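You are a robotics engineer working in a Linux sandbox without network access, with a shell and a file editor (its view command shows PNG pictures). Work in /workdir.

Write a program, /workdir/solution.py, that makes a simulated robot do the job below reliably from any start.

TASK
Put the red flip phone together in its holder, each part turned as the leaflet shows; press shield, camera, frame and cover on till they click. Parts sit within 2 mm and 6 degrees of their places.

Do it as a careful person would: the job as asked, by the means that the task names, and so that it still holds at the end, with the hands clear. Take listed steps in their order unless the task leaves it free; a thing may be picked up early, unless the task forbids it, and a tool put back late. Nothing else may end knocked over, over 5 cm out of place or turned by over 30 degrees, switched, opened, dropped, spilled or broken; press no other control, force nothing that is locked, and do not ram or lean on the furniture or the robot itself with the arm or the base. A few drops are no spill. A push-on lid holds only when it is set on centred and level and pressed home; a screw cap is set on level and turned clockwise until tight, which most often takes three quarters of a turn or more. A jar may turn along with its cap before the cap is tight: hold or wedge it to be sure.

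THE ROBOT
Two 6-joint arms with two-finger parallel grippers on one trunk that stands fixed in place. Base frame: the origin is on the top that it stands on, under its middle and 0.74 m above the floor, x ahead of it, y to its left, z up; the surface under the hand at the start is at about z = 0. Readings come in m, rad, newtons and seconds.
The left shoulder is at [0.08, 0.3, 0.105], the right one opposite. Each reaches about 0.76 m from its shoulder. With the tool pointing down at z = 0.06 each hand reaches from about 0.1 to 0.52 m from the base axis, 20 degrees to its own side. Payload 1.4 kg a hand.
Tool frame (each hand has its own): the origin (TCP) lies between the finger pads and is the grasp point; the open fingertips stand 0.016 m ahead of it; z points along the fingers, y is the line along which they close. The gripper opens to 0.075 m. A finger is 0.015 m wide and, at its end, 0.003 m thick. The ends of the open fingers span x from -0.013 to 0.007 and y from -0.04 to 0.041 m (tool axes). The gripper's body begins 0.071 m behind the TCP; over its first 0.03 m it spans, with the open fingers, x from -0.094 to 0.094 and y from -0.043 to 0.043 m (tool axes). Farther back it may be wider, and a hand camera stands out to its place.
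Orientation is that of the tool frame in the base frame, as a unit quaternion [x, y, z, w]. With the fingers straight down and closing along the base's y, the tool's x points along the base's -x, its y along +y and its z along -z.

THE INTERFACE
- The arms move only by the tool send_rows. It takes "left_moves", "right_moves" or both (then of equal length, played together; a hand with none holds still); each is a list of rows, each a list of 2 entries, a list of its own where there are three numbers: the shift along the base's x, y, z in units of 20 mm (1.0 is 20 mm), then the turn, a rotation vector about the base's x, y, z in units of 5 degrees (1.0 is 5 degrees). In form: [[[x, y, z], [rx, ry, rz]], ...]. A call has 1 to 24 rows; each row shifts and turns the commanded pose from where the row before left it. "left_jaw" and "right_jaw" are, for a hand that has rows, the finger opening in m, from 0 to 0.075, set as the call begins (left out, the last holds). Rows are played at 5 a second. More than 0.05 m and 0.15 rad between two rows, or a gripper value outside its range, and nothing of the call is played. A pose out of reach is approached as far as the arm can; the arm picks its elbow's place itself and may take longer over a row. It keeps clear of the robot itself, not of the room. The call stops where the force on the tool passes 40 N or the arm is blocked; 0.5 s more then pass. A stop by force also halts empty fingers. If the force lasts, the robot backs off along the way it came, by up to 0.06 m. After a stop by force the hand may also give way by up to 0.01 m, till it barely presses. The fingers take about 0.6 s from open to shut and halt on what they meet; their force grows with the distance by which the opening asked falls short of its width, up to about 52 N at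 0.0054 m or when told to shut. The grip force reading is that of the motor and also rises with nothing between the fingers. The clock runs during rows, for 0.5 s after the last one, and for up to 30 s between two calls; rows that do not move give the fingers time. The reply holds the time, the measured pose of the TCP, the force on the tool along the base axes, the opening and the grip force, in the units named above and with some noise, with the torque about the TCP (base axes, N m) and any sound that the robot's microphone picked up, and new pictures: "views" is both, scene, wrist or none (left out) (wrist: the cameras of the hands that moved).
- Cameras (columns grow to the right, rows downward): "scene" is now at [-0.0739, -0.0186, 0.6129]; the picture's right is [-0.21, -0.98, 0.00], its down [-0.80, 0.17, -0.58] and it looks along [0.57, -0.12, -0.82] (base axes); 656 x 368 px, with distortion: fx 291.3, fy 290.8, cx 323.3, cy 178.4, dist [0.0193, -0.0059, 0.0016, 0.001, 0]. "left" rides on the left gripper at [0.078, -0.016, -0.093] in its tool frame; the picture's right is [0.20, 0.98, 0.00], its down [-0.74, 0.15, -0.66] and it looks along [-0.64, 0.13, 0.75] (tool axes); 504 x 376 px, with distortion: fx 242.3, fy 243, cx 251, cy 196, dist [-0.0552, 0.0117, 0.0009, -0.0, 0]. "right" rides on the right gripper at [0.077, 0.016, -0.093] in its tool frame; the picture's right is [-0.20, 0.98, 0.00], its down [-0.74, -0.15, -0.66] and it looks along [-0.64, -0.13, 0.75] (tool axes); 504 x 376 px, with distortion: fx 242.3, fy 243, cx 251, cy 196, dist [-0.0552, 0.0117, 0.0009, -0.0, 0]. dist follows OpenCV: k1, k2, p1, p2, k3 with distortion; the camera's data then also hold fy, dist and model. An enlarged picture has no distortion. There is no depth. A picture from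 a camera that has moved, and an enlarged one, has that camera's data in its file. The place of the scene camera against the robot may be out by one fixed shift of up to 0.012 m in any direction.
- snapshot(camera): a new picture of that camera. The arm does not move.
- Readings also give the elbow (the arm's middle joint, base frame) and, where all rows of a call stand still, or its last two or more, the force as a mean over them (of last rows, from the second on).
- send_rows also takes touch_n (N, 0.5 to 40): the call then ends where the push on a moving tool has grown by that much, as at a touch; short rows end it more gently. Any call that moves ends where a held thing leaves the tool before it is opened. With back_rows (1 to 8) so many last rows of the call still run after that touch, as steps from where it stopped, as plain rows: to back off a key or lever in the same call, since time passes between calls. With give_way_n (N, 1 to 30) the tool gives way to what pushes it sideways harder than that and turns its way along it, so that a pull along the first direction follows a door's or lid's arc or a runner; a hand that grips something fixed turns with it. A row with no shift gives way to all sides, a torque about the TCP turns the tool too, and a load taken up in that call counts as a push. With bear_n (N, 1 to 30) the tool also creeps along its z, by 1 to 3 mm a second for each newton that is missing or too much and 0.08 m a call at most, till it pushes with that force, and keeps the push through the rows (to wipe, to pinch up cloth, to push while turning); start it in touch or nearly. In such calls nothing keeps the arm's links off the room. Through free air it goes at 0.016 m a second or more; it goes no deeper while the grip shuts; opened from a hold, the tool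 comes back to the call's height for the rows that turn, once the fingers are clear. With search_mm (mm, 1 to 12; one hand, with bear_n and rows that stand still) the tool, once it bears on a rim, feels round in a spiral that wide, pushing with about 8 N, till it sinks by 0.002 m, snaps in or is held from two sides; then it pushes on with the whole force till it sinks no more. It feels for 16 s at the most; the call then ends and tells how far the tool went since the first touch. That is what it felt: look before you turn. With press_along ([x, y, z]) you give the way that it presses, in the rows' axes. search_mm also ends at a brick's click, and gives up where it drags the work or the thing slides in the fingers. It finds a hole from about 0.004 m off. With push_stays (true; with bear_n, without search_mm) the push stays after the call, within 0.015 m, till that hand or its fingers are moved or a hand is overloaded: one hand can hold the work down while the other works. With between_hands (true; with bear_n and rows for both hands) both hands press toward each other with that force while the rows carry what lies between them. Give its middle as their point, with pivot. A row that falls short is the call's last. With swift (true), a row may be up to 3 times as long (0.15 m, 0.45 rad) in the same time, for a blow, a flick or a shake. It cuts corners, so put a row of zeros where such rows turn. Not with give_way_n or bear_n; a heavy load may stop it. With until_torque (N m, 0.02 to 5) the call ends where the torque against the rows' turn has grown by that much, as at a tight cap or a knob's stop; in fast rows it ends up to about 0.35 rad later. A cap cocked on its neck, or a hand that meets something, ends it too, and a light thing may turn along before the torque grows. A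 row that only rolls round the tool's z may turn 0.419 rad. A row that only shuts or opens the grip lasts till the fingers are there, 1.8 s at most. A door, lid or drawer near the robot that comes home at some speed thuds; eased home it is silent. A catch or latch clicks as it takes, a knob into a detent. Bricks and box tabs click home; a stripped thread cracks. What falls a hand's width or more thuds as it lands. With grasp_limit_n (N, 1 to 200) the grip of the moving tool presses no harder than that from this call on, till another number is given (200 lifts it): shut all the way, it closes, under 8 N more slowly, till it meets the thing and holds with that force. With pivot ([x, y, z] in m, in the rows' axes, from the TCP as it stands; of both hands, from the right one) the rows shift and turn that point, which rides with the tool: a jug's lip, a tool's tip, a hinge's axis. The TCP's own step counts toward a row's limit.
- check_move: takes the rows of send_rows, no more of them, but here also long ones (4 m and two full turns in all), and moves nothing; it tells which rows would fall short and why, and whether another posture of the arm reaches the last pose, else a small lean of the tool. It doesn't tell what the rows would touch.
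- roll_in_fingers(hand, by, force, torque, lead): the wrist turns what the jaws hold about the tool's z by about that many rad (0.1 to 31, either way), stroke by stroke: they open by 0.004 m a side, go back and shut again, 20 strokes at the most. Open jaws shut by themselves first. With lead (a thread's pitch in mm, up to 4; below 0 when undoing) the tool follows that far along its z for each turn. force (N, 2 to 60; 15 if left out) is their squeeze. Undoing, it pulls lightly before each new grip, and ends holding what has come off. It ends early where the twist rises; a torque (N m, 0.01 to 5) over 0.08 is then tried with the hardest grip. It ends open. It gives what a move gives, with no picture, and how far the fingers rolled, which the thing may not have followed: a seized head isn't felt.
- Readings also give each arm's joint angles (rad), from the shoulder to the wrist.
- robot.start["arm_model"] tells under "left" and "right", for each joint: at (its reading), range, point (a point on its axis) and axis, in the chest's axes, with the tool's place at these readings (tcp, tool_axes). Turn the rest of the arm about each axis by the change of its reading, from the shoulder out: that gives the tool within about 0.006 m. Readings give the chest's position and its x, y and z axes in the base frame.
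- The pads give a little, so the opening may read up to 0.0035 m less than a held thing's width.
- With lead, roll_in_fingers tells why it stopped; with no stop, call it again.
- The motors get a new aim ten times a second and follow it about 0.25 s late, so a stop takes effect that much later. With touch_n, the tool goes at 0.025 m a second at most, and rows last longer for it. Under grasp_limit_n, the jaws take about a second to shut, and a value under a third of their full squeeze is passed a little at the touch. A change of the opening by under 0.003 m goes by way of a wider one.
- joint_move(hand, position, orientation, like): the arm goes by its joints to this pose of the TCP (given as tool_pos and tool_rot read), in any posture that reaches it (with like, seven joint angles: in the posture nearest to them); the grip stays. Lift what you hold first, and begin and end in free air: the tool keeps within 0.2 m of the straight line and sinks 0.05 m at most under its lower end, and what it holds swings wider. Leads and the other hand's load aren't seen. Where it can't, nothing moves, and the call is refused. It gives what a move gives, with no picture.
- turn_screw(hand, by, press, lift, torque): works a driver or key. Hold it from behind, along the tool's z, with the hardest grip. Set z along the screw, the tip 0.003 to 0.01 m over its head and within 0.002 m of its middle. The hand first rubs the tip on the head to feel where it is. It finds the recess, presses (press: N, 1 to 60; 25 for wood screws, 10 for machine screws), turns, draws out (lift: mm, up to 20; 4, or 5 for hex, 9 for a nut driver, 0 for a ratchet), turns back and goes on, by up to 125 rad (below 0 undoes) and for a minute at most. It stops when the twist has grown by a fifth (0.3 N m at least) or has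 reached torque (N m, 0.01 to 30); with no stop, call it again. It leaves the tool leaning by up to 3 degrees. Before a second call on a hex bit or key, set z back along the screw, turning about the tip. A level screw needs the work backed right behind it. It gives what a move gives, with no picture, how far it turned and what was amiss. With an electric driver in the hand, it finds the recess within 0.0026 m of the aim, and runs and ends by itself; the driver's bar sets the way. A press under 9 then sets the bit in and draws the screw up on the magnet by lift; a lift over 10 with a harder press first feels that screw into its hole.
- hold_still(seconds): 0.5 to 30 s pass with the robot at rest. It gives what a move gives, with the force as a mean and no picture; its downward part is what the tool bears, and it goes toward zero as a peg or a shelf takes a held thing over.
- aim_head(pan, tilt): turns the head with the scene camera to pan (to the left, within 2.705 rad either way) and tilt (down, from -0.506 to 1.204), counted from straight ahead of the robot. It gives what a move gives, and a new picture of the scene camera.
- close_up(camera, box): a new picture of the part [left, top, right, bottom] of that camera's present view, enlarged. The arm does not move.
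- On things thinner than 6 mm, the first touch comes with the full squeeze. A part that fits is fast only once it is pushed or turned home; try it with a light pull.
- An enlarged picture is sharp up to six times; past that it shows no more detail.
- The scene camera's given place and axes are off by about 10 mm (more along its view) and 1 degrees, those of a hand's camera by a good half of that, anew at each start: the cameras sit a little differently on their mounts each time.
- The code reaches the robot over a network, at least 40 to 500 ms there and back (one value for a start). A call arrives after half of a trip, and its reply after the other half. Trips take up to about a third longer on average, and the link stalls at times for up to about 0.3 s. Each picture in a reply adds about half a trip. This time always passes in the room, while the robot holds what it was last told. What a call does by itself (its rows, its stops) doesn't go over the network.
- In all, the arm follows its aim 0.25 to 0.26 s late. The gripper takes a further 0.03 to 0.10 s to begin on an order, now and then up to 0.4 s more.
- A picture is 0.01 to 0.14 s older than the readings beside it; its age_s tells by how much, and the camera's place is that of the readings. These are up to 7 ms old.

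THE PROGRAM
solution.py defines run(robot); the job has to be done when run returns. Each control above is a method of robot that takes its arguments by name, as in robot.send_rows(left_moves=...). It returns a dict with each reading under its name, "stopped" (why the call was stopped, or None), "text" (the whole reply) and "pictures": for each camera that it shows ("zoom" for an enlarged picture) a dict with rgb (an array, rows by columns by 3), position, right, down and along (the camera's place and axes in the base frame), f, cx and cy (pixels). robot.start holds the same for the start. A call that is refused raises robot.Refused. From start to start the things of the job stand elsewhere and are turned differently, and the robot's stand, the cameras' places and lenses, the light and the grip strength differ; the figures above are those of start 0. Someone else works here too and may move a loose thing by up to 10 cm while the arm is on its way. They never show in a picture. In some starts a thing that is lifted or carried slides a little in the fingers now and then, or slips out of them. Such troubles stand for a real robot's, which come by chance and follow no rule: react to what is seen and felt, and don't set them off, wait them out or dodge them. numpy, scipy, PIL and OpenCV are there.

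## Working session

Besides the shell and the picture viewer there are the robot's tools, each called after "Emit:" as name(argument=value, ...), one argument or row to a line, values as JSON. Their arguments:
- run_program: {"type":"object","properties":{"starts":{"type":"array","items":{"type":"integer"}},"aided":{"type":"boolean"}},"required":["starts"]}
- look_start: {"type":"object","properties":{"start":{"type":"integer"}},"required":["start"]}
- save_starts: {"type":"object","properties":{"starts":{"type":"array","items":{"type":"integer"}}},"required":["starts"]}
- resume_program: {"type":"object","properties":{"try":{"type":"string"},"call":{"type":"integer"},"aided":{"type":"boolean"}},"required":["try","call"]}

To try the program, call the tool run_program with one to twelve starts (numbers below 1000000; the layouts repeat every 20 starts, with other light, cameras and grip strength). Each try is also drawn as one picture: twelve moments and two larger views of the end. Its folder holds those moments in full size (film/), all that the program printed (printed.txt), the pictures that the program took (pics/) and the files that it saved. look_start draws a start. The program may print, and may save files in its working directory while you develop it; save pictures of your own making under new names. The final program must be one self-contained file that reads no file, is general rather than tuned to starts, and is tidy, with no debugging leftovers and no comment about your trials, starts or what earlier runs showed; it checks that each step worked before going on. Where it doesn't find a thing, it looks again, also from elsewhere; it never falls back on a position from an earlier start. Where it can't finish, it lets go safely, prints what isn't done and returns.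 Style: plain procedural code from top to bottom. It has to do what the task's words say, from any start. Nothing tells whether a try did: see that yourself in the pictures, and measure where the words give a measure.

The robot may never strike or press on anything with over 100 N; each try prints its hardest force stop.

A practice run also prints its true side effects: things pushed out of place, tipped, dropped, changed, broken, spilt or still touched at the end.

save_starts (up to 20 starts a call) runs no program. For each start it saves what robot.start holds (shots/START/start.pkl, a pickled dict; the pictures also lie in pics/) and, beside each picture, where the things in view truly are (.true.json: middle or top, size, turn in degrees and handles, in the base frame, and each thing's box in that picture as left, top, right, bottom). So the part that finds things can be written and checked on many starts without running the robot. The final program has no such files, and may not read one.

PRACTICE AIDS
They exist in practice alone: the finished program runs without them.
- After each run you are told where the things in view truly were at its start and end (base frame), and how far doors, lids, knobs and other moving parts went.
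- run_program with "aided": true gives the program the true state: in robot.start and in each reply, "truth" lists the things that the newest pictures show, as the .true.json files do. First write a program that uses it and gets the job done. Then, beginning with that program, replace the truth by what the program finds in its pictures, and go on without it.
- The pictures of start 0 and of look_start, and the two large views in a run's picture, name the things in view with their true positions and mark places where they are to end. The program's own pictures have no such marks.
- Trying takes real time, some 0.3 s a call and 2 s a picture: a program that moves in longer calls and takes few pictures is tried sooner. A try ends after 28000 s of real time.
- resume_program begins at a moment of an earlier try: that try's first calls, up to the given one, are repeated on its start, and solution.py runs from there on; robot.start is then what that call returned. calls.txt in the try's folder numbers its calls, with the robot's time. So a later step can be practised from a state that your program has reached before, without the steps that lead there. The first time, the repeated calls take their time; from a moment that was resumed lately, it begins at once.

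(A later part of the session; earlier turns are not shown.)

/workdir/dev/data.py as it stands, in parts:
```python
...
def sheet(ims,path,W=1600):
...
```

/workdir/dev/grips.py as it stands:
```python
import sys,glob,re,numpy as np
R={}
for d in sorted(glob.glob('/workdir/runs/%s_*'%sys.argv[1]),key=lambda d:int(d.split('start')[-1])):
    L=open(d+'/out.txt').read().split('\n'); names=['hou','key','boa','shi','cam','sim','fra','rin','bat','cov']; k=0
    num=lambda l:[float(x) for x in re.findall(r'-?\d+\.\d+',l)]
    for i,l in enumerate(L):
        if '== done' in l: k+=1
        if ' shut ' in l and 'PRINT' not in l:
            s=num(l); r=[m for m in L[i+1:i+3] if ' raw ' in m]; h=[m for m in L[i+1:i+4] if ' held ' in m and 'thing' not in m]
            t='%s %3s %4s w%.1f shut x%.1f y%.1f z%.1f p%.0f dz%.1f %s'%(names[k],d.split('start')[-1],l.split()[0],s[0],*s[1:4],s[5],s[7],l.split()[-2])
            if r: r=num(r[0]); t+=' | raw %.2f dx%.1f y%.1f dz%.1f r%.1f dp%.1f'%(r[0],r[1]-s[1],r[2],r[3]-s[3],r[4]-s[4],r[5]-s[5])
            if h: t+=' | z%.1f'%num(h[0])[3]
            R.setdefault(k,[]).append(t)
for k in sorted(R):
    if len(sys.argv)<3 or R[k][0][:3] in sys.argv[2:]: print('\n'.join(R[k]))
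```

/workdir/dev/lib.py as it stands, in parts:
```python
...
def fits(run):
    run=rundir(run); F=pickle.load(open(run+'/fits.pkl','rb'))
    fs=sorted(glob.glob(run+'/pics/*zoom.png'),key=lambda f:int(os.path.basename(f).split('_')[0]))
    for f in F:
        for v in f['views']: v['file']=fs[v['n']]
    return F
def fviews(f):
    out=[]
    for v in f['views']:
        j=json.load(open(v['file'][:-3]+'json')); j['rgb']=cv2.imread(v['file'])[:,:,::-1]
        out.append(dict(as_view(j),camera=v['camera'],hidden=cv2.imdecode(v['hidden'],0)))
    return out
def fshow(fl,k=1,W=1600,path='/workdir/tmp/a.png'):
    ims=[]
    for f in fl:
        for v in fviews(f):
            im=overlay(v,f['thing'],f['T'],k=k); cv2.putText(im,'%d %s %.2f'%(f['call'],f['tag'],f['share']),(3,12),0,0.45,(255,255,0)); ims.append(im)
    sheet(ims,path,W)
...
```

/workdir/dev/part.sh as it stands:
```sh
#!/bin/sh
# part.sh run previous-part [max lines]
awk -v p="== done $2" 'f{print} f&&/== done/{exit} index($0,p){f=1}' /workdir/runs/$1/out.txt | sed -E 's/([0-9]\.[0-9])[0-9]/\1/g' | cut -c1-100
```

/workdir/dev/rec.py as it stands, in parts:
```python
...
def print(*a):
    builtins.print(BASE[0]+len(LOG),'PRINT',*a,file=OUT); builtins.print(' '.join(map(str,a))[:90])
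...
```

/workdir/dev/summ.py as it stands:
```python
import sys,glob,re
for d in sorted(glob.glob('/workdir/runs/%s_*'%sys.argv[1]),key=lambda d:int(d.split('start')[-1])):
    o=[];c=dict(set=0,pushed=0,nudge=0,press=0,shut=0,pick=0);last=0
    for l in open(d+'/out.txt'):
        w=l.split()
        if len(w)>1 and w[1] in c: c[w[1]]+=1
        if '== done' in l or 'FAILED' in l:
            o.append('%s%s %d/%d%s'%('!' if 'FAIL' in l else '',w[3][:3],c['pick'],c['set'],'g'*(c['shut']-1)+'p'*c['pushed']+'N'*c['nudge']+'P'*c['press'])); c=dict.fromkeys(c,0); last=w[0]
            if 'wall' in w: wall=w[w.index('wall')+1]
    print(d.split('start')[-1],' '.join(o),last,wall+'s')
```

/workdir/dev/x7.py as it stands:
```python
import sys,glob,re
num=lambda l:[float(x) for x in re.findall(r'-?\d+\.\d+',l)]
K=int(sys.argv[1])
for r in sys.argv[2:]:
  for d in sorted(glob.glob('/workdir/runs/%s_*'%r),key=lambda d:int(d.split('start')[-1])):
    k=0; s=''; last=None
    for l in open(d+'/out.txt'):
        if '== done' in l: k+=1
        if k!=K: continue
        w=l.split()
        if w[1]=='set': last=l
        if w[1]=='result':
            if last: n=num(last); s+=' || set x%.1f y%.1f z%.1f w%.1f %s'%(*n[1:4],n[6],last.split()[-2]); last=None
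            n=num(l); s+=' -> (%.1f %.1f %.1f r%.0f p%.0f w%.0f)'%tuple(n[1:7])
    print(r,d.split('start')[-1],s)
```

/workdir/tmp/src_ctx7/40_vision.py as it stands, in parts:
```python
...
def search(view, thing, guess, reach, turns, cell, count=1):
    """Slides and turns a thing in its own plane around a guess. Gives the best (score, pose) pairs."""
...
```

```bash
cd /workdir/dev; python3 summ.py 037; python3 grips.py 037 sim; python3 x7.py 5 037
```

```text
90 hou 5/3 key 4/9 boa 5/12 shi 4/9P cam 5/5P sim 5/10 fra 11/3gP rin 5/8 bat 4/3 cov 5/4P 574 1799s
91 hou 4/4 key 9/7g boa 6/10 shi 8/6 cam 12/7P sim 14/19gNNNN fra 10/4gP rin 12/8g bat 16/5g cov 16/3gpP 833 2454s
92 hou 5/4p key 4/12 boa 5/12 shi 9/3p cam 5/5P sim 6/7N fra 4/5P rin 5/9 bat 10/7 cov 5/4P 582 1680s
93 hou 4/3p key 22/4ggNNNNNNNN boa 4/7N shi 7/5P cam 5/8P sim 14/17g fra 6/4P rin 6/9 bat 4/8 cov 6/4pP 799 2697s
94 hou 5/4 key 4/8 boa 4/7 shi 13/3 cam 5/6 sim 5/9NN fra 8/4gpP 430 1345s
95 hou 8/4 key 4/9 boa 5/5 shi 8/3 cam 14/9gP sim 9/8 fra 6/4P rin 16/12gg bat 8/12 cov 5/5P 665 1960s
96 hou 11/3g key 5/12 boa 5/3 shi 5/7 cam 5/5P sim 7/7N fra 5/4P rin 27/5ggNNNNNNNN bat 4/5p cov 9/3gP 748 2146s
97 hou 6/3 key 6/3 boa 5/8 shi 17/4g cam 6/7P sim 5/8NN fra 4/5P rin 4/8 bat 4/8 cov 4/5P 569 1720s
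98 hou 5/3 key 5/4 boa 7/5 shi 8/3 cam 7/5P sim 7/7NNNNNN fra 6/7P 483 1585s
99 hou 8/3g key 4/7 boa 4/12 shi 5/4 cam 5/4P sim 5/8 fra 4/3P rin 5/8 bat 7/5 cov 4/4P 541 1731s
103 hou 4/3 key 6/5 boa 5/10 shi 6/3 cam 23/0gP sim 5/10 fra 5/3P rin 7/6p 480 1572s
104 hou 5/4 key 11/1gNNNNNNN boa 4/6 shi 5/4 cam 6/3P sim 9/6NN fra 5/4P rin 4/4 bat 7/6 cov 5/7P 627 1821s
sim  90  318 w14.8 shut x-4.0 y-0.8 z-4.5 p-4 dz-2.1 Fz0 | raw 0.85 dx-1.5 y0.5 dz-0.9 r1.4 dp1.9
sim  91  342 w14.6 shut x-2.2 y1.1 z-3.1 p-4 dz-1.2 Fz4 | raw 0.89 dx-0.5 y-0.3 dz-1.0 r-5.6 dp1.3
sim  91  501 w10.6 shut x-6.0 y4.2 z-1.4 p-4 dz-1.7 Fz6
sim  92  313 w14.8 shut x-5.1 y-0.5 z-4.6 p-8 dz-2.2 Fz1 | raw 1.00 dx-0.5 y-0.2 dz-0.6 r-2.9 dp0.8
sim  93  480 w14.1 shut x-3.2 y-1.1 z-4.0 p-6 dz-1.5 Fz0 | raw 0.96 dx-2.9 y1.6 dz-1.7 r13.7 dp2.0
sim  93  551 w14.4 shut x-3.5 y-3.8 z-0.8 p-4 dz-0.7 Fz8 | raw 1.00 dx0.5 y0.2 dz-1.1 r4.3 dp0.0
sim  94  264 w14.8 shut x-4.0 y-0.6 z-4.2 p-18 dz-2.5 Fz2 | raw 0.87 dx-0.2 y0.4 dz-0.6 r2.1 dp1.4
sim  95  342 w14.4 shut x-2.9 y-0.0 z-2.6 p-12 dz-1.0 Fz1 | raw 0.91 dx-0.5 y-0.3 dz-0.8 r-4.5 dp1.0
sim  96  313 w14.6 shut x-2.7 y1.2 z-3.2 p-8 dz-0.8 Fz1 | raw 1.00 dx-1.9 y-0.1 dz-1.6 r-0.7 dp0.8
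sim  97  290 w14.3 shut x-4.0 y-1.5 z-4.5 p-12 dz-2.4 Fz1 | raw 1.00 dx-0.9 y0.1 dz-0.7 r-0.5 dp0.8
sim  98  268 w14.5 shut x-3.5 y1.0 z-3.4 p-4 dz-0.7 Fz2 | raw 0.99 dx0.5 y-0.1 dz-0.2 r-5.4 dp0.5
sim  99  311 w14.4 shut x-2.9 y-0.5 z-3.0 p-4 dz-1.3 Fz0 | raw 1.00 dx-0.8 y0.8 dz-0.6 r9.7 dp1.3
sim 103  329 w14.7 shut x-4.0 y-0.3 z-5.6 p-4 dz-3.2 Fz2 | raw 0.93 dx-0.5 y-0.1 dz-0.6 r-0.7 dp1.2
sim 104  365 w14.7 shut x-2.1 y1.1 z-2.5 p-4 dz-0.8 Fz0 | raw 1.00 dx-0.6 y-0.1 dz-0.6 r-2.6 dp0.8
037 90  || set x0.0 y-0.2 z6.5 w-0.2 Fz2 -> (0.5 -0.2 0.1 r-1 p1 w0)
037 91  || set x-0.5 y-0.3 z5.5 w-0.1 Fz6 -> (-0.2 -2.5 1.2 r-7 p1 w-1) -> (0.1 -2.4 0.7 r-6 p1 w-1) -> (-0.1 -2.3 1.0 r-7 p1 w-1) -> (-0.1 -2.2 1.0 r-7 p1 w-1) -> (-0.0 -2.0 1.1 r-7 p1 w-1) -> (0.3 0.1 0.2 r1 p1 w-1)
037 92  || set x0.1 y0.1 z6.6 w0.0 Fz2 -> (0.2 -1.7 1.4 r-7 p1 w-1) -> (0.3 0.5 0.3 r-1 p1 w0)
037 93  || set x0.0 y0.0 z8.9 w-0.1 Fz3 -> (-2.0 8.1 1.6 r-0 p-0 w-1) || set x-0.1 y0.3 z3.9 w-0.1 Fz8 -> (0.0 0.1 0.0 r2 p1 w-1)
037 94  || set x0.0 y0.0 z6.7 w-0.2 Fz3 -> (-1.2 0.2 0.7 r-1 p4 w-4) -> (-0.7 0.3 0.7 r-0 p4 w-3) -> (0.6 -0.2 -0.1 r-1 p1 w-1)
037 95  || set x0.3 y0.3 z5.4 w-0.2 Fz2 -> (-0.3 0.4 0.5 r-1 p1 w0)
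037 96  || set x-0.3 y-0.2 z6.0 w-0.2 Fz6 -> (-1.7 -0.4 0.7 r-0 p4 w0) -> (0.5 0.5 0.4 r-1 p1 w0)
037 97  || set x0.2 y0.3 z6.7 w-0.2 Fz2 -> (2.5 -0.1 1.1 r-1 p-3 w1) -> (1.4 -0.1 1.1 r-1 p-3 w1) -> (0.2 -0.1 -0.2 r-1 p0 w0)
037 98  || set x-0.1 y-0.1 z5.6 w-0.2 Fz1 -> (-1.4 0.3 1.1 r-1 p4 w-3) -> (-1.2 0.2 0.8 r-1 p4 w-3) -> (-1.0 0.2 0.8 r-1 p4 w-3) -> (-0.9 0.3 0.9 r-1 p4 w-3) -> (-0.7 0.2 0.8 r-1 p4 w-3) -> (-0.9 0.2 1.3 r1 p4 w-3) -> (-0.7 0.1 0.8 r0 p4 w-3) -> (0.4 -0.2 0.1 r0 p2 w-1)
037 99  || set x-0.4 y0.1 z6.8 w-0.1 Fz2 -> (0.4 -0.0 -0.2 r-1 p1 w-1)
037 103  || set x0.5 y0.4 z7.4 w0.1 Fz9 -> (0.4 -0.2 0.5 r-1 p1 w0)
037 104  || set x0.1 y-0.0 z5.4 w-0.2 Fz1 -> (2.9 0.4 1.1 r-1 p-3 w-0) -> (3.0 -0.4 0.7 r-1 p-3 w-1) -> (-0.6 0.5 0.3 r-1 p0 w0)
```

```bash
cd /workdir/dev; sh part.sh 037_start94 frame | head -16; echo; sh part.sh 037_start98 frame | head -24; echo; python3 grips.py 037 rin; python3 grips.py 034 rin
```

```text
432 on rest 0.9 [-0.0 0.0 -0.0 | 0.0 -0.0 0.0] 0.8
432 on rest 0.9 [-0.0 0.0 -0.0 | 0.0 -0.0 0.0] 0.8
432 grasp right 0.0 [-3.5 0.0 2.1 | 0.0 -28.0 0.0]
433 pick 13.1 [-0.9 -9.6 -24.1 | -2.3 -4.7 4.1] Fz1 s0.9
435 pick 13.1 [-2.0 0.3 -3.3 | -0.8 -0.0 -0.4] Fz2 s1.0
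435 pick 3.0 [-2.0 0.3 -13.4 | -0.8 -0.0 -0.4] Fz2 s1.0
437 pick 3.0 [-1.4 0.1 -0.0 | -0.7 -0.0 -0.2] Fz2 s0.9
438 shut 19.2 [-2.6 0.0 1.7 | 0.5 -28.2 0.3] -1.2 Fz1 s0.9
440 raw 0.9 [-1.7 0.1 1.5 | 0.0 -28.0 0.4] 19.2
442 raw 0.8 [-1.7 0.1 1.5 | 0.0 -28.1 0.4] 19.2
443 set 2.3 [-0.9 2.2 22.5 | -1.8 0.6 1.2] 2.2 Fz-3 s0.8
445 raw 0.8 [-1.7 0.1 1.5 | 0.0 -28.1 0.4] 19.2
446 set 2.3 [-0.5 -2.1 6.9 | -1.0 1.1 -0.4] 2.1 Fz2 s0.8
448 raw 0.8 [-1.6 0.1 1.5 | 0.2 -28.0 0.3] 19.2
449 set 2.4 [-0.4 -1.9 3.5 | -0.5 0.4 -0.3] 1.9 Fz4 s0.7
451 raw 0.8 [-1.7 0.1 1.4 | 0.2 -30.6 0.3] 19.2

486 on rest 0.9 [-0.0 0.0 0.0 | 0.0 -0.0 -0.0] 0.8
486 on rest 0.9 [-0.0 1.8 -0.0 | 0.0 -0.0 0.0] 0.8
486 grasp right 0.0 [-3.5 0.0 2.1 | 0.0 -14.0 0.0]
487 pick 13.1 [2.8 2.6 -28.1 | -0.6 -1.8 -4.5] Fz1 s0.9
489 pick 13.1 [-0.1 -1.5 -3.7 | -0.5 -0.4 -0.4] Fz2 s0.9
489 pick 3.0 [-0.1 -1.5 -13.8 | -0.5 -0.4 -0.4] Fz2 s0.9
491 pick 3.0 [0.0 -1.2 0.6 | -0.2 -0.6 0.1] Fz1 s0.9
493 pick 3.0 [1.2 -0.4 0.0 | -0.2 -0.1 0.3] Fz0 s0.9
494 shut 15.0 [-4.2 0.1 0.5 | -0.3 -13.9 -0.0] -2.4 Fz-0 s0.9
494 PRINT ringer: the fingers have not shut on the ringer
499 on rest 0.3 [-0.3 -0.3 -0.0 | -0.0 0.0 -0.0] 0.7
499 on rest 0.3 [-0.4 -0.4 -0.0 | -0.0 0.0 -0.0] 0.7
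499 alone 0.4 [392.1 -180.1 24.8 | 3.2 3.0 -1.4]
500 closer 0.3 [389.2 -177.6 29.4 | 4.2 8.2 -1.2]
508 rest 0.8 [312.0 285.0 0.0 | 0.0 0.0 26.0]
508 rest 0.7 [418.6 -100.6 0.0 | 0.0 0.0 4.0]
508 lead 0.3 [524.1 114.1 6.0 | 0.0 0.0 73.0]
508 lead 0.3 [505.2 220.5 6.0 | 0.0 0.0 11.5]
517 rest 0.5 [312.0 285.0 0.0 | 0.0 0.0 26.5]
517 rest 0.8 [418.6 -100.6 0.0 | 0.0 0.0 4.0]
517 lead 0.3 [524.1 114.1 6.0 | 0.0 0.0 73.0]
517 lead 0.3 [505.2 220.5 6.0 | 0.0 0.0 41.5]
526 rest 0.8 [312.0 285.0 0.0 | 0.0 0.0 26.0]
526 rest 0.8 [418.6 -100.6 0.0 | 0.0 0.0 4.0]

rin  90  461 w19.4 shut x-2.9 y0.4 z1.9 p-6 dz-1.4 Fz1 | raw 1.00 dx-1.1 y0.0 dz-1.6 r-3.6 dp0.5
rin  91  617 w19.0 shut x-1.1 y0.9 z1.7 p-8 dz-1.1 Fz0 | raw 1.00 dx-0.8 y0.1 dz-0.5 r-2.4 dp0.5
rin  91  665 w18.9 shut x-3.2 y0.1 z2.1 p-13 dz-0.9 Fz4 | raw 0.90 dx-0.1 y-0.0 dz0.0 r4.4 dp-0.7
rin  92  439 w19.0 shut x-4.8 y0.0 z0.9 p-16 dz-1.9 Fz1 | raw 1.00 dx-0.5 y0.1 dz-0.6 r-0.3 dp0.5
rin  93  658 w18.9 shut x-1.9 y-1.0 z1.6 p-14 dz-1.1 Fz-1 | raw 1.00 dx-2.5 y0.4 dz-2.0 r8.2 dp0.7
rin  94  438 w19.2 shut x-2.6 y0.0 z1.8 p-28 dz-1.3 Fz1 | raw 0.99 dx0.9 y0.1 dz-0.2 r-0.5 dp0.1
rin  95  457 w19.0 shut x-3.3 y-0.4 z1.6 p-22 dz-0.9 Fz2
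rin  95  489 w14.8 shut x-3.5 y0.2 z1.7 p-23 dz-0.2 Fz4
rin  95  500 w18.6 shut x-4.6 y-2.1 z-0.5 p-21 dz-1.7 Fz3 | raw 1.00 dx-1.0 y0.1 dz-0.4 r-0.3 dp0.5
rin  96  432 w18.8 shut x-3.0 y-0.8 z1.9 p-18 dz-0.6 Fz1 | raw 1.00 dx-0.4 y0.2 dz-0.3 r2.6 dp0.6
rin  96  538 w14.8 shut x-2.4 y1.0 z1.6 p-5 dz-1.8 Fz-1
rin  96  629 w14.6 shut x-3.0 y0.8 z0.9 p-6 dz-1.6 Fz-0
rin  97  434 w19.2 shut x-2.5 y0.0 z2.1 p-22 dz-1.1 Fz-0 | raw 1.00 dx-1.7 y0.1 dz-0.8 r-0.1 dp0.5
rin  98  494 w15.0 shut x-4.2 y0.2 z0.6 p-14 dz-2.4 Fz-0
rin  99  410 w18.9 shut x-3.2 y-1.5 z2.1 p-4 dz-0.8 Fz-0 | raw 1.00 dx-0.6 y0.1 dz0.2 r-0.3 dp0.5
rin 103  446 w19.0 shut x-2.0 y-0.9 z3.6 p-4 dz0.5 Fz2 | raw 1.00 dx-0.3 y0.0 dz-0.4 r0.0 dp0.2
rin 104  498 w18.9 shut x-1.8 y2.2 z2.3 p-12 dz-0.7 Fz0 | raw 1.00 dx-1.0 y-0.2 dz-1.9 r-8.7 dp0.6
rin  60  351 w19.0 shut x-4.0 y1.2 z1.2 p-14 dz-2.1 Fz0 | raw 1.00 dx-0.6 y-0.2 dz-1.4 r-7.8 dp0.7
rin  61  477 w19.1 shut x-4.2 y-0.7 z0.6 p-14 dz-1.9 Fz0 | raw 1.00 dx-0.7 y0.1 dz-0.5 r-0.4 dp0.4
rin  65  463 w19.1 shut x-1.4 y-0.3 z1.4 p-4 dz-1.7 Fz-0 | raw 1.00 dx-2.8 y0.2 dz-1.6 r4.0 dp0.6
rin  66  435 w19.2 shut x-3.1 y-1.8 z2.1 p-20 dz-1.1 Fz2 | raw 0.95 dx-1.1 y0.3 dz-1.3 r4.6 dp0.6
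rin  67  453 w18.7 shut x-4.3 y0.4 z1.5 p-16 dz-1.7 Fz0 | raw 1.00 dx-0.8 y0.1 dz-1.0 r-0.6 dp-1.4
rin  68  495 w18.9 shut x-2.0 y-1.2 z1.6 p-20 dz-1.7 Fz2 | raw 1.00 dx-0.5 y0.1 dz-0.5 r-0.5 dp0.4
rin  71  389 w18.8 shut x-2.5 y1.2 z2.2 p-14 dz-0.4 Fz2 | raw 1.00 dx-1.5 y0.1 dz-0.4 r-0.6 dp0.3
rin  71  453 w14.9 shut x-5.4 y2.9 z4.4 p-6 dz0.1 Fz4
rin  72  468 w18.9 shut x-2.7 y-1.4 z1.0 p-24 dz-2.2 Fz1 | raw 0.99 dx-0.2 y0.0 dz-0.3 r-0.2 dp0.4
rin  75  504 w18.9 shut x-1.3 y-0.4 z2.9 p-20 dz-0.4 Fz1 | raw 1.00 dx-0.4 y0.1 dz-2.1 r-1.1 dp0.4
rin  78  384 w18.9 shut x-0.4 y0.7 z2.2 p-12 dz-1.3 Fz-1 | raw 1.00 dx-0.1 y0.2 dz-0.9 r4.3 dp0.4
rin  79  493 w19.1 shut x-3.1 y0.1 z1.4 p-4 dz-1.7 Fz0 | raw 1.00 dx-0.3 y0.2 dz-0.7 r3.5 dp0.4
```

```bash
cd /workdir/dev; sh part.sh 037_start103 shield | grep -v " pick \| rest 0...*0.0 | 0.0 0.0 [-0-9.]*]$"
```

```text
221 on rest 1.0 [0.0 0.0 -0.0 | 0.0 -0.0 0.1] 1.0
221 on rest 1.0 [0.1 0.1 -0.0 | 0.0 -0.0 0.1] 1.0
221 grasp right 0.0 [-4.0 0.0 2.8 | 0.0 -4.0 0.0]
229 shut 9.9 [-2.0 0.1 3.0 | 0.1 -4.3 -0.1] -0.5 Fz5 s0.9
231 raw 0.3 [-0.6 6.5 3.3 | -1.2 -4.3 -0.8] 8.5
232 raw 0.4 [-3.1 9.3 3.0 | 0.2 -4.5 0.4] 8.5
232 PRINT camera: the camera is not in the hand as it was
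233    ! send_rows ['stopped in row 1 (right hand): the held thing left the tool; the commanded pose
233 PRINT camera: stopped in row 1 (right hand): the held thing left the tool; the commanded pose is
234 PRINT camera: the camera is not in the hand as it was
242 result 0.4 [-0.0 0.0 -0.8 | -3.5 1.7 0.5] 0.0
245 on rest 1.0 [0.0 0.0 -0.0 | -0.0 -0.0 -0.2] 0.2
245 on rest 0.3 [9.1 -7.7 -0.0 | -0.0 0.0 -2.5] 0.4
245 alone 0.7 [405.4 -21.8 33.8 | 1.3 -2.2 -0.3]
246 closer 0.6 [403.0 -21.2 37.3 | 1.4 -2.9 -0.0]
246 grasp right 0.0 [-4.0 0.0 2.8 | 0.0 -4.0 0.0]
262 bias 4.8 [3.5 -0.6 -3.3 | 0.0 0.0 0.0] Fz6 s0.5
288 shut 13.9 [-4.2 0.9 4.2 | -0.5 -5.1 -0.1] -1.0 Fz12 s0.5
288 PRINT camera: the fingers have not shut on the camera
297 result 0.4 [-0.0 0.0 -0.0 | -3.2 0.6 0.0] 0.0
298 touch 9.0 [2.5 -6.1 -12.9 | -1.4 -14.5 -0.8] Fz-2 s0.4
300 touch 9.0 [2.6 1.2 4.2 | -0.7 -1.0 0.2] Fz2 s0.8
302 touch 1.5 [0.8 0.8 -3.6 | -0.6 -0.4 0.3] Fz2 s0.8
304 touch 1.5 [0.3 0.2 -1.2 | -0.4 -0.0 0.3] Fz3 s0.8
312 press 0.0 [-2.4 -1.0 -4.0 | 0.4 -15.1 -0.2] Fz21 s0.8
319 result 0.4 [-0.1 0.2 -0.2 | -0.0 4.2 0.5] 0.3
319 == done camera wall 1079 cpu 71 sim 572.4
```

```bash
cd /workdir/dev && cat > x10.py <<'E'
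import sys,glob,re,numpy as np
num=lambda l:[float(x) for x in re.findall(r'-?\d+\.\d+',l)]
names=['hou','key','boa','shi','cam','sim','fra','rin','bat','cov']; Z={n:[] for n in names}
for r in sys.argv[1:]:
  for d in sorted(glob.glob('/workdir/runs/%s_*'%r),key=lambda d:int(d.split('start')[-1])):
    k=0; prev=None; n=0; s=''
    for l in open(d+'/out.txt'):
        if '== done' in l: k+=1
        w=l.split()
        if w[1]=='shut': sh=num(l); prev=np.array(sh[1:7]); n=0; Z[names[k]].append(sh[3])
        if w[1]=='raw' and prev is not None:
            c=np.array(num(l)[1:7]); dd=c-prev; n+=1
            if n<=2 and num(l)[0]>.55 and (dd[2]>0.7 or abs(dd[4])>4 or n==2 and abs(dd[0])>1.2): s+=' [%s %s n%d slide x%.1f z%.1f p%.0f]'%(names[k],w[0],n,dd[0],dd[2],dd[4])
            prev=c
        if 'left the tool' in l and 'PRINT' in l: s+=' <%s %s LOST n%d row%s z%.1f>'%(names[k],w[0],n,re.search(r'row (\d+)',l)[1],prev[2])
    if s: print(r,d.split('start')[-1],s)
for n in names: print(n,len(Z[n]),'%.2f %.2f'%(np.median(Z[n]),np.std(Z[n])),end='; ')
E
python3 x10.py 023 024 034 037; echo; python3 x7.py 7 034 037 | cut -c1-260; sh part.sh 037_start94 frame | sed -n 17,30p
```

```text
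034 60  || set x-0.1 y-0.1 z5.5 w-0.0 Fz6 -> (-0.3 0.3 0.2 r0 p-0 w-0)
034 61  || set x0.2 y-0.0 z4.1 w-0.1 Fz4 -> (-0.1 -0.0 0.0 r0 p0 w-0)
034 64 
034 65  || set x0.1 y-0.0 z5.1 w-0.3 Fz5 -> (-0.9 -0.2 0.9 r-0 p2 w-0)
034 66  || set x-0.0 y-0.4 z4.3 w-0.2 Fz8 -> (0.2 0.2 -0.2 r0 p-0 w-0)
034 67  || set x0.2 y-0.1 z3.5 w-0.1 Fz4 -> (-0.2 0.1 -0.0 r0 p0 w-0)
034 68  || set x-0.1 y-0.4 z3.3 w0.0 Fz4 -> (0.2 -0.4 -0.3 r0 p-0 w0)
034 71  || set x-0.1 y-0.2 z3.0 w-0.1 Fz6 -> (-0.1 0.1 -0.5 r0 p-0 w-0) -> (0.2 -0.1 0.0 r0 p0 w-0)
034 72  || set x-0.2 y-0.3 z3.4 w0.5 Fz7 -> (-0.0 0.5 -0.4 r0 p-0 w-0)
034 75  || set x0.1 y0.1 z3.4 w0.1 Fz5 -> (0.3 0.4 -0.0 r0 p-0 w-0)
034 78  || set x-0.1 y0.1 z3.6 w-0.0 Fz6 -> (-0.1 0.3 -0.0 r1 p-1 w0)
034 79  || set x0.3 y0.1 z4.2 w-0.3 Fz7 -> (-0.1 1.7 1.9 r13 p0 w-0) -> (-0.1 1.7 1.9 r13 p-2 w-0) -> (0.0 -0.5 0.2 r-0 p0 w-0)
037 90  || set x0.2 y0.2 z4.5 w-0.1 Fz2 -> (-0.5 0.3 0.3 r0 p1 w0)
037 91  || set x-0.2 y0.1 z0.9 w-0.3 Fz2 -> (0.1 0.2 -0.6 r4 p-1 w0) || set x0.7 y0.2 z2.7 w-0.6 Fz1 -> (0.4 -0.1 0.1 r0 p0 w0)
037 92  || set x0.4 y-0.2 z3.7 w-0.1 Fz8 -> (-0.3 -0.4 0.2 r-0 p-0 w0)
037 93  || set x-0.2 y-0.0 z6.2 w0.1 Fz4 -> (0.4 0.1 -0.6 r0 p-0 w-0)
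037 94 
037 95  -> (1.9 -0.7 1.7 r4 p13 w-0) || set x-0.1 y0.3 z4.9 w-0.0 Fz7 -> (-0.2 0.2 -0.4 r0 p-0 w-0)
037 96  || set x0.1 y-0.5 z1.1 w-0.2 Fz5 -> (-2.9 0.4 2.2 r0 p14 w0) -> (-3.1 0.4 2.4 r-0 p14 w0) -> (-2.8 0.2 2.1 r0 p14 w0) -> (-3.1 0.3 2.6 r-0 p14 w0) -> (-2.9 -0.1 2.4 r-0 p14 w0) -> (-2.6 -0.5 2.2 r0 p15 w0) -> (-2.1 -0.4 2.1 r0 p13 w0) -> (-2.0 -0.2 2.1
037 97  || set x-0.3 y-0.3 z3.6 w-0.1 Fz1 -> (-0.0 -0.5 -0.3 r0 p-0 w0)
037 98 
037 99  || set x0.2 y-0.4 z3.3 w0.1 Fz5 -> (-0.9 0.5 -0.1 r0 p1 w0)
037 103  || set x0.2 y0.4 z3.9 w0.0 Fz1 -> (-0.3 -0.5 0.1 r0 p-0 w0)
037 104  || set x-0.1 y-0.3 z5.1 w-0.2 Fz3 -> (-0.2 -0.7 0.1 r-0 p-0 w0)
452 set 2.4 [-0.6 -0.5 3.0 | -0.4 2.9 -0.0] 0.6 Fz2 s0.7
454 raw 0.9 [-1.8 0.1 1.4 | 0.2 -31.0 0.3] 19.2
455 set 2.4 [0.1 -0.0 10.1 | -0.1 0.8 0.2] 0.1 Fz1 s0.7
457 raw 0.9 [-1.8 0.1 1.4 | 0.3 -31.1 0.3] 19.2
458 set 2.4 [0.6 -0.5 3.0 | -0.1 0.1 0.1] 0.6 Fz4 s0.7
460 raw 0.8 [-1.9 0.1 1.4 | 0.3 -34.0 0.3] 19.2
461 set 2.4 [-0.1 -0.7 2.9 | -0.3 2.8 0.1] 0.7 Fz4 s0.7
463 raw 0.9 [-1.9 0.2 1.5 | 0.3 -34.6 0.3] 19.2
464 set 2.4 [0.1 0.6 9.1 | -0.0 1.2 0.3] 0.6 Fz1 s0.7
466 raw 0.9 [-1.9 0.2 1.5 | 0.4 -34.7 0.3] 19.2
467 set 2.4 [1.0 0.3 3.0 | 0.0 -0.1 -0.0] 1.0 Fz3 s0.7
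469 raw 0.2 [-4.9 0.7 5.7 | 0.2 -34.5 0.4] 18.8
470 raw 0.9 [-5.3 0.6 3.6 | 0.2 -48.6 0.4] 18.8
471 set 0.2 [2.2 -0.9 -0.1 | 0.1 14.0 0.1] 2.2 Fz4 s0.7Traceback (most recent call last):
  File "/workdir/dev/x10.py", line 10, in <module>
    if w[1]=='shut': sh=num(l); prev=np.array(sh[1:7]); n=0; Z[names[k]].append(sh[3])
       ~^^^
IndexError: list index out of range
```

```bash
cd /workdir/dev && sed -i "s/w=l.split()$/w=l.split()+['','']/" x10.py x7.py && python3 x10.py 023 024 034 037; echo; sh part.sh 037_start94 frame | sed -n 31,40p;  sh part.sh 037_start96 frame | grep -v "pick\|touch" | head -24
```

```text
023 2  [cam 253 n1 slide x-2.2 z0.7 p1]
023 9  [cam 264 n1 slide x-1.7 z1.7 p0]
023 15  [shi 197 n2 slide x3.3 z-2.7 p-1] [cam 256 n1 slide x-4.1 z1.0 p0] [cam 258 n2 slide x1.3 z-1.1 p-1]
023 21  <key 95 LOST n3 row10 z0.9> [cam 363 n1 slide x-1.3 z1.3 p1] <cov 674 LOST n0 row6 z0.2> [cov 711 n2 slide x2.3 z-0.7 p-3]
023 24  [shi 213 n2 slide x1.5 z-1.5 p-1] [cam 342 n1 slide x-2.0 z0.7 p0] [cov 647 n2 slide x0.2 z2.3 p0]
023 30  [shi 340 n1 slide x-0.6 z1.4 p0] [cam 555 n1 slide x-2.1 z0.9 p1] [sim 643 n1 slide x-1.3 z-1.9 p7] [bat 1344 n2 slide x0.3 z2.8 p4]
023 36  [cam 231 n1 slide x-2.8 z0.7 p1]
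023 39  <boa 141 LOST n0 row8 z-1.8> [cam 320 n1 slide x-2.4 z0.9 p0] <sim 412 LOST n4 row4 z-3.5>
024 38  <hou 45 LOST n1 row21 z3.2> <boa 142 LOST n1 row9 z-2.3>
024 42  [hou 70 n2 slide x-0.0 z7.0 p2] <boa 131 LOST n1 row9 z-0.6> <boa 149 LOST n0 row8 z-0.1> [shi 212 n2 slide x0.3 z1.8 p1] [cam 243 n2 slide x2.0 z-2.3 p-2] <bat 545 LOST n1 row22 z2.6>
024 43  <boa 128 LOST n3 row11 z-2.0>
024 50  <sim 359 LOST n0 row4 z-1.0>
034 61  [hou 49 n2 slide x-0.1 z5.9 p-0] [fra 420 n2 slide x-0.1 z2.5 p1]
034 65  <bat 506 LOST n1 row11 z2.6>
034 66  <key 81 LOST n2 row1 z-0.6> [fra 387 n2 slide x0.1 z3.1 p1]
034 68  [cam 277 n1 slide x-0.3 z1.2 p11] <bat 604 LOST n16 row8 z1.4>
034 79  [cov 601 n2 slide x1.6 z-0.6 p1]
037 91  <key 98 LOST n1 row10 z-0.1> [rin 621 n2 slide x-0.3 z2.2 p0] <bat 702 LOST n1 row15 z3.4>
037 92  [hou 71 n1 slide x-0.5 z0.8 p0] [shi 231 n2 slide x-0.8 z2.9 p-2]
037 95  <rin 458 LOST n0 row4 z1.6>
037 96  [rin 436 n2 slide x-0.5 z2.0 p1] <cov 691 LOST n1 row21 z1.1>
037 98  [hou 72 n1 slide x-0.7 z2.3 p0]
037 103  <cam 233 LOST n2 row1 z3.0> <bat 498 LOST n1 row7 z2.2>
037 104  <key 106 LOST n2 row5 z0.2>
hou 54 2.83 0.73; key 49 0.65 0.48; boa 56 -1.44 4.13; shi 45 0.84 1.37; cam 46 2.08 0.90; sim 45 -2.38 1.26; fra 58 2.27 0.56; rin 43 1.65 0.82; bat 37 2.66 1.29; cov 36 0.49 0.58; 
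473 raw 0.9 [-4.8 0.5 3.4 | 0.4 -47.0 0.3] 18.8
474 set 0.5 [3.3 0.9 12.5 | 0.7 -1.7 1.0] 3.3 Fz2 s0.6
476 raw 0.9 [-4.8 0.5 3.4 | 0.4 -46.8 0.3] 18.8
477 set 0.4 [1.4 0.6 14.4 | 0.4 -1.0 0.4] 1.4 Fz2 s0.6
479 raw 0.2 [-4.1 0.4 2.7 | 0.6 -47.3 0.2] 18.8
480 raw 0.6 [-10.6 -6.4 1.9 | 4.5 -72.4 -2.9] 18.8
482 set 2.7 [6.3 6.5 -2.1 | -4.5 24.5 1.5] 6.5 Fz4 s0.5
484 raw 0.5 [-9.7 -6.4 1.7 | 4.3 -72.4 -2.8] 18.8
486 set 2.9 [-4.0 9.8 17.6 | -1.5 4.5 2.8] 9.8 Fz29 s0.4
488 raw 0.3 [-10.1 -6.5 1.7 | 4.6 -72.7 -2.9] 18.8
424 on rest 1.0 [-0.0 0.0 -0.0 | 0.0 -0.0 0.0] 0.7
424 on rest 1.0 [-0.0 1.5 -0.0 | 0.0 -0.0 0.0] 0.8
424 grasp right 0.0 [-3.5 0.0 2.1 | 0.0 -18.0 0.0]
432 shut 18.8 [-3.0 -0.7 1.9 | -0.0 -17.8 -0.1] -0.5 Fz1 s0.9
434 raw 1.0 [-3.4 0.1 1.5 | 2.6 -17.2 -0.5] 19.0
436 raw 0.9 [-3.9 0.4 3.5 | 2.1 -16.2 -0.4] 19.0
437 set 0.6 [-1.7 1.0 22.8 | -0.3 -0.3 1.0] 1.7 Fz-2 s0.7
439 raw 0.8 [-3.8 0.4 3.5 | 2.1 -15.6 -0.4] 19.0
440 set 0.7 [-1.2 -3.1 8.1 | -0.8 -0.0 -0.6] 3.1 Fz2 s0.7
442 raw 0.9 [-3.8 0.4 3.5 | 2.0 -15.5 -0.4] 19.0
443 set 0.7 [-0.7 -1.3 12.6 | -0.4 -0.3 -0.4] 1.3 Fz1 s0.8
445 raw 0.8 [-3.8 0.4 3.5 | 2.0 -15.4 -0.4] 19.0
446 set 0.7 [0.5 -2.4 1.7 | -0.0 0.0 -0.5] 2.4 Fz3 s0.7
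448 raw 0.8 [-3.9 0.4 3.3 | 1.9 -17.2 -0.4] 19.0
449 set 0.8 [0.0 -0.4 1.1 | 0.1 1.6 -0.2] 0.4 Fz5 s0.8
457 result 0.8 [-2.9 0.4 2.1 | 0.0 13.8 0.0] 2.9
464 nudge 0.0 [8.9 -5.3 0.0 | 0.0 0.0 0.0] Fz-3 s0.7
465 slid 0.0 [9.7 -4.0 -4.3 | 0.3 -0.4 -0.0] Fz3 s0.7
472 result 0.8 [-3.0 0.4 2.3 | -0.1 14.0 0.0] 3.0
477 nudge 0.0 [11.5 -7.5 0.0 | 0.0 0.0 0.0] Fz2 s0.7
478 slid 0.0 [12.1 -7.2 -5.8 | 0.3 -0.4 -0.4] Fz-1 s0.7
485 result 0.8 [-2.7 0.2 2.1 | 0.0 13.6 0.0] 2.7
490 nudge 0.0 [13.7 -5.0 0.0 | 0.0 0.0 0.0] Fz2 s0.7
491 slid 0.0 [13.9 -2.6 -4.8 | 0.6 -0.7 -0.0] Fz2 s0.7
```

```bash
cd /workdir/dev; sh part.sh 037_start103 ringer | grep -v " rest \| ! " | awk '/ pick /{n++; if(n>3 && !/Fz[0-9][0-9]/) next} !/ pick /{n=0} {print}' | sed -n 5,62p | cut -c1-84; python3 - <<'E'
from lib import *
F=fits('037_start103'); G=fits('037_start98'); ims=[]
def at(F,c): return min(F,key=lambda f:abs(f['call']-c))
for f in [at(G,493),at(G,500),at(F,228),at(F,232),at(F,242),at(F,319),at(F,525),at(F,550),at(F,580)]:
    v=fviews(f)[-1]; im=v['image'].astype(np.uint8); im=cv2.resize(im,None,fx=.8,fy=.8,interpolation=cv2.INTER_AREA); cv2.putText(im,str(f['call']),(3,12),0,0.45,(255,255,0)); ims.append(im)
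sheet(ims,'/workdir/tmp/a.png',1300)
E
```

```text
495 shut 33.3 [-3.7 0.7 2.4 | -0.3 -4.0 0.2] -0.7 Fz-1 s0.7
497 raw 0.9 [-4.4 0.0 2.2 | 0.2 -4.1 0.0] 33.3
498 PRINT battery: stopped in row 7 (right hand): the held thing left the tool; the 
500 PRINT battery: the battery is not in the hand as it was
508 result 0.2 [-0.4 -3.3 -1.1 | 3.4 11.3 3.6] 5.1
510 alone 0.4 [377.9 -15.0 -9.2 | 5.8 3.1 4.3]
511 closer 0.4 [376.8 -14.8 -7.2 | 4.6 4.8 3.2]
519 lead 0.8 [463.6 -261.1 6.0 | 0.0 0.0 -3.0]
521 alone 0.8 [467.2 -238.1 3.2 | -2.1 -1.5 -4.4]
522 closer 0.9 [466.8 -238.0 3.8 | -2.2 -1.4 -4.4]
522 grasp right 0.0 [-4.0 0.0 2.8 | 0.0 -4.0 0.0]
523 pick 15.5 [3.1 24.0 -37.3 | -2.9 -1.5 -2.8] Fz-1 s0.9
525 pick 15.5 [0.7 2.1 1.9 | 0.0 -0.6 0.5] Fz-0 s0.9
525 pick 3.7 [1.0 1.6 -9.7 | 0.0 -0.6 0.5] Fz-0 s0.9
527 pick 3.7 [1.8 1.0 -5.7 | -0.0 -0.7 0.7] Fz11 s0.9
531 pick 3.7 [0.7 0.3 -5.6 | 0.0 0.0 0.3] Fz16 s1.0
533 shut 29.4 [-4.0 2.4 9.0 | 0.7 -4.2 -0.3] -0.3 Fz13 s1.0
533 PRINT battery: the fingers have not shut on the battery
539 grasp right 0.0 [-4.0 0.0 2.8 | 0.0 -4.0 0.0]
540 pick 14.8 [-11.7 -2.1 -51.3 | -0.1 -15.8 0.0] Fz-1 s0.7
542 PRINT battery: the battery is no longer where it was
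548 grasp right 0.0 [-4.0 0.0 2.8 | 0.0 -4.0 0.0]
549 pick 14.1 [-4.5 -34.1 -103.1 | 10.9 -13.0 7.1] Fz-0 s0.3
550 PRINT battery: stopped in row 6 (right hand): the force on the tool passed its l
555 grasp right 0.0 [-4.0 0.0 2.8 | 0.0 -4.0 0.0]
556 pick 15.5 [43.2 30.8 -100.3 | -0.2 4.2 2.2] Fz0 s0.3
557 PRINT battery: stopped in row 7 (right hand): the force on the tool passed its l
562 grasp right 0.0 [-4.0 0.0 2.8 | 0.0 -4.0 0.0]
563 pick 14.8 [-32.6 6.9 -82.9 | -12.1 -5.3 -6.7] Fz1 s0.4
564 PRINT battery: stopped in row 6 (right hand): the force on the tool passed its l
569 alone 0.6 [473.5 -246.3 -42.0 | 9.8 10.9 3.5]
570 closer 0.6 [471.8 -245.7 -38.8 | 9.1 12.2 3.1]
570 grasp right 0.0 [-4.0 0.0 2.8 | 0.0 -4.0 0.0]
571 pick 14.1 [17.3 -13.9 -86.2 | 8.5 12.3 4.7] Fz-2 s0.6
572 PRINT battery: stopped in row 7 (right hand): the force on the tool passed its l
577 alone 0.5 [469.4 -238.3 -33.3 | 8.3 -0.8 2.7]
578 closer 0.5 [469.0 -238.2 -31.7 | 7.4 1.2 2.5]
586 lead 0.8 [465.9 -261.1 6.0 | 0.0 0.0 -3.0]
588 alone 0.7 [458.9 -237.0 -16.5 | -1.4 9.1 0.3]
589 closer 0.5 [458.4 -237.0 -15.6 | -1.9 9.9 0.3]
589 lead 0.5 [325.1 -59.4 6.0 | -0.0 -0.0 -90.0]
598 lead 0.8 [465.9 -261.1 6.0 | 0.0 0.0 -3.0]
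601 alone 0.7 [458.7 -235.8 -16.8 | -0.9 9.0 0.6]
602 closer 0.5 [458.0 -235.9 -16.4 | -0.9 9.9 0.5]
602 lead 0.5 [325.1 -59.4 6.0 | -0.0 -0.0 -90.0]
611 lead 0.8 [465.9 -261.1 6.0 | 0.0 0.0 -3.0]
614 alone 0.6 [456.3 -238.0 -12.0 | -0.0 8.9 1.1]
615 closer 0.5 [455.0 -237.8 -8.8 | -0.4 11.2 0.9]
615 lead 0.5 [325.1 -59.4 6.0 | -0.0 -0.0 -90.0]
615 PRINT battery: the battery is not to be found within reach
619 alone 0.5 [504.7 -322.4 26.9 | 0.8 -3.6 2.0]
620 closer 0.3 [502.5 -323.8 31.1 | 3.4 2.5 5.1]
628 lead 0.8 [465.9 -261.1 6.0 | 0.0 0.0 -3.0]
630 alone 0.7 [443.1 -233.8 13.7 | -0.8 21.3 -0.4]
631 closer 0.6 [443.1 -233.8 15.5 | -2.2 24.5 -0.3]
631 grasp right 0.0 [-4.0 0.0 2.8 | 0.0 -4.0 0.0]
632 pick 15.5 [-29.3 26.4 -15.3 | -2.7 23.7 2.2] Fz-2 s0.6
634 PRINT battery: the battery is no longer where it was
```

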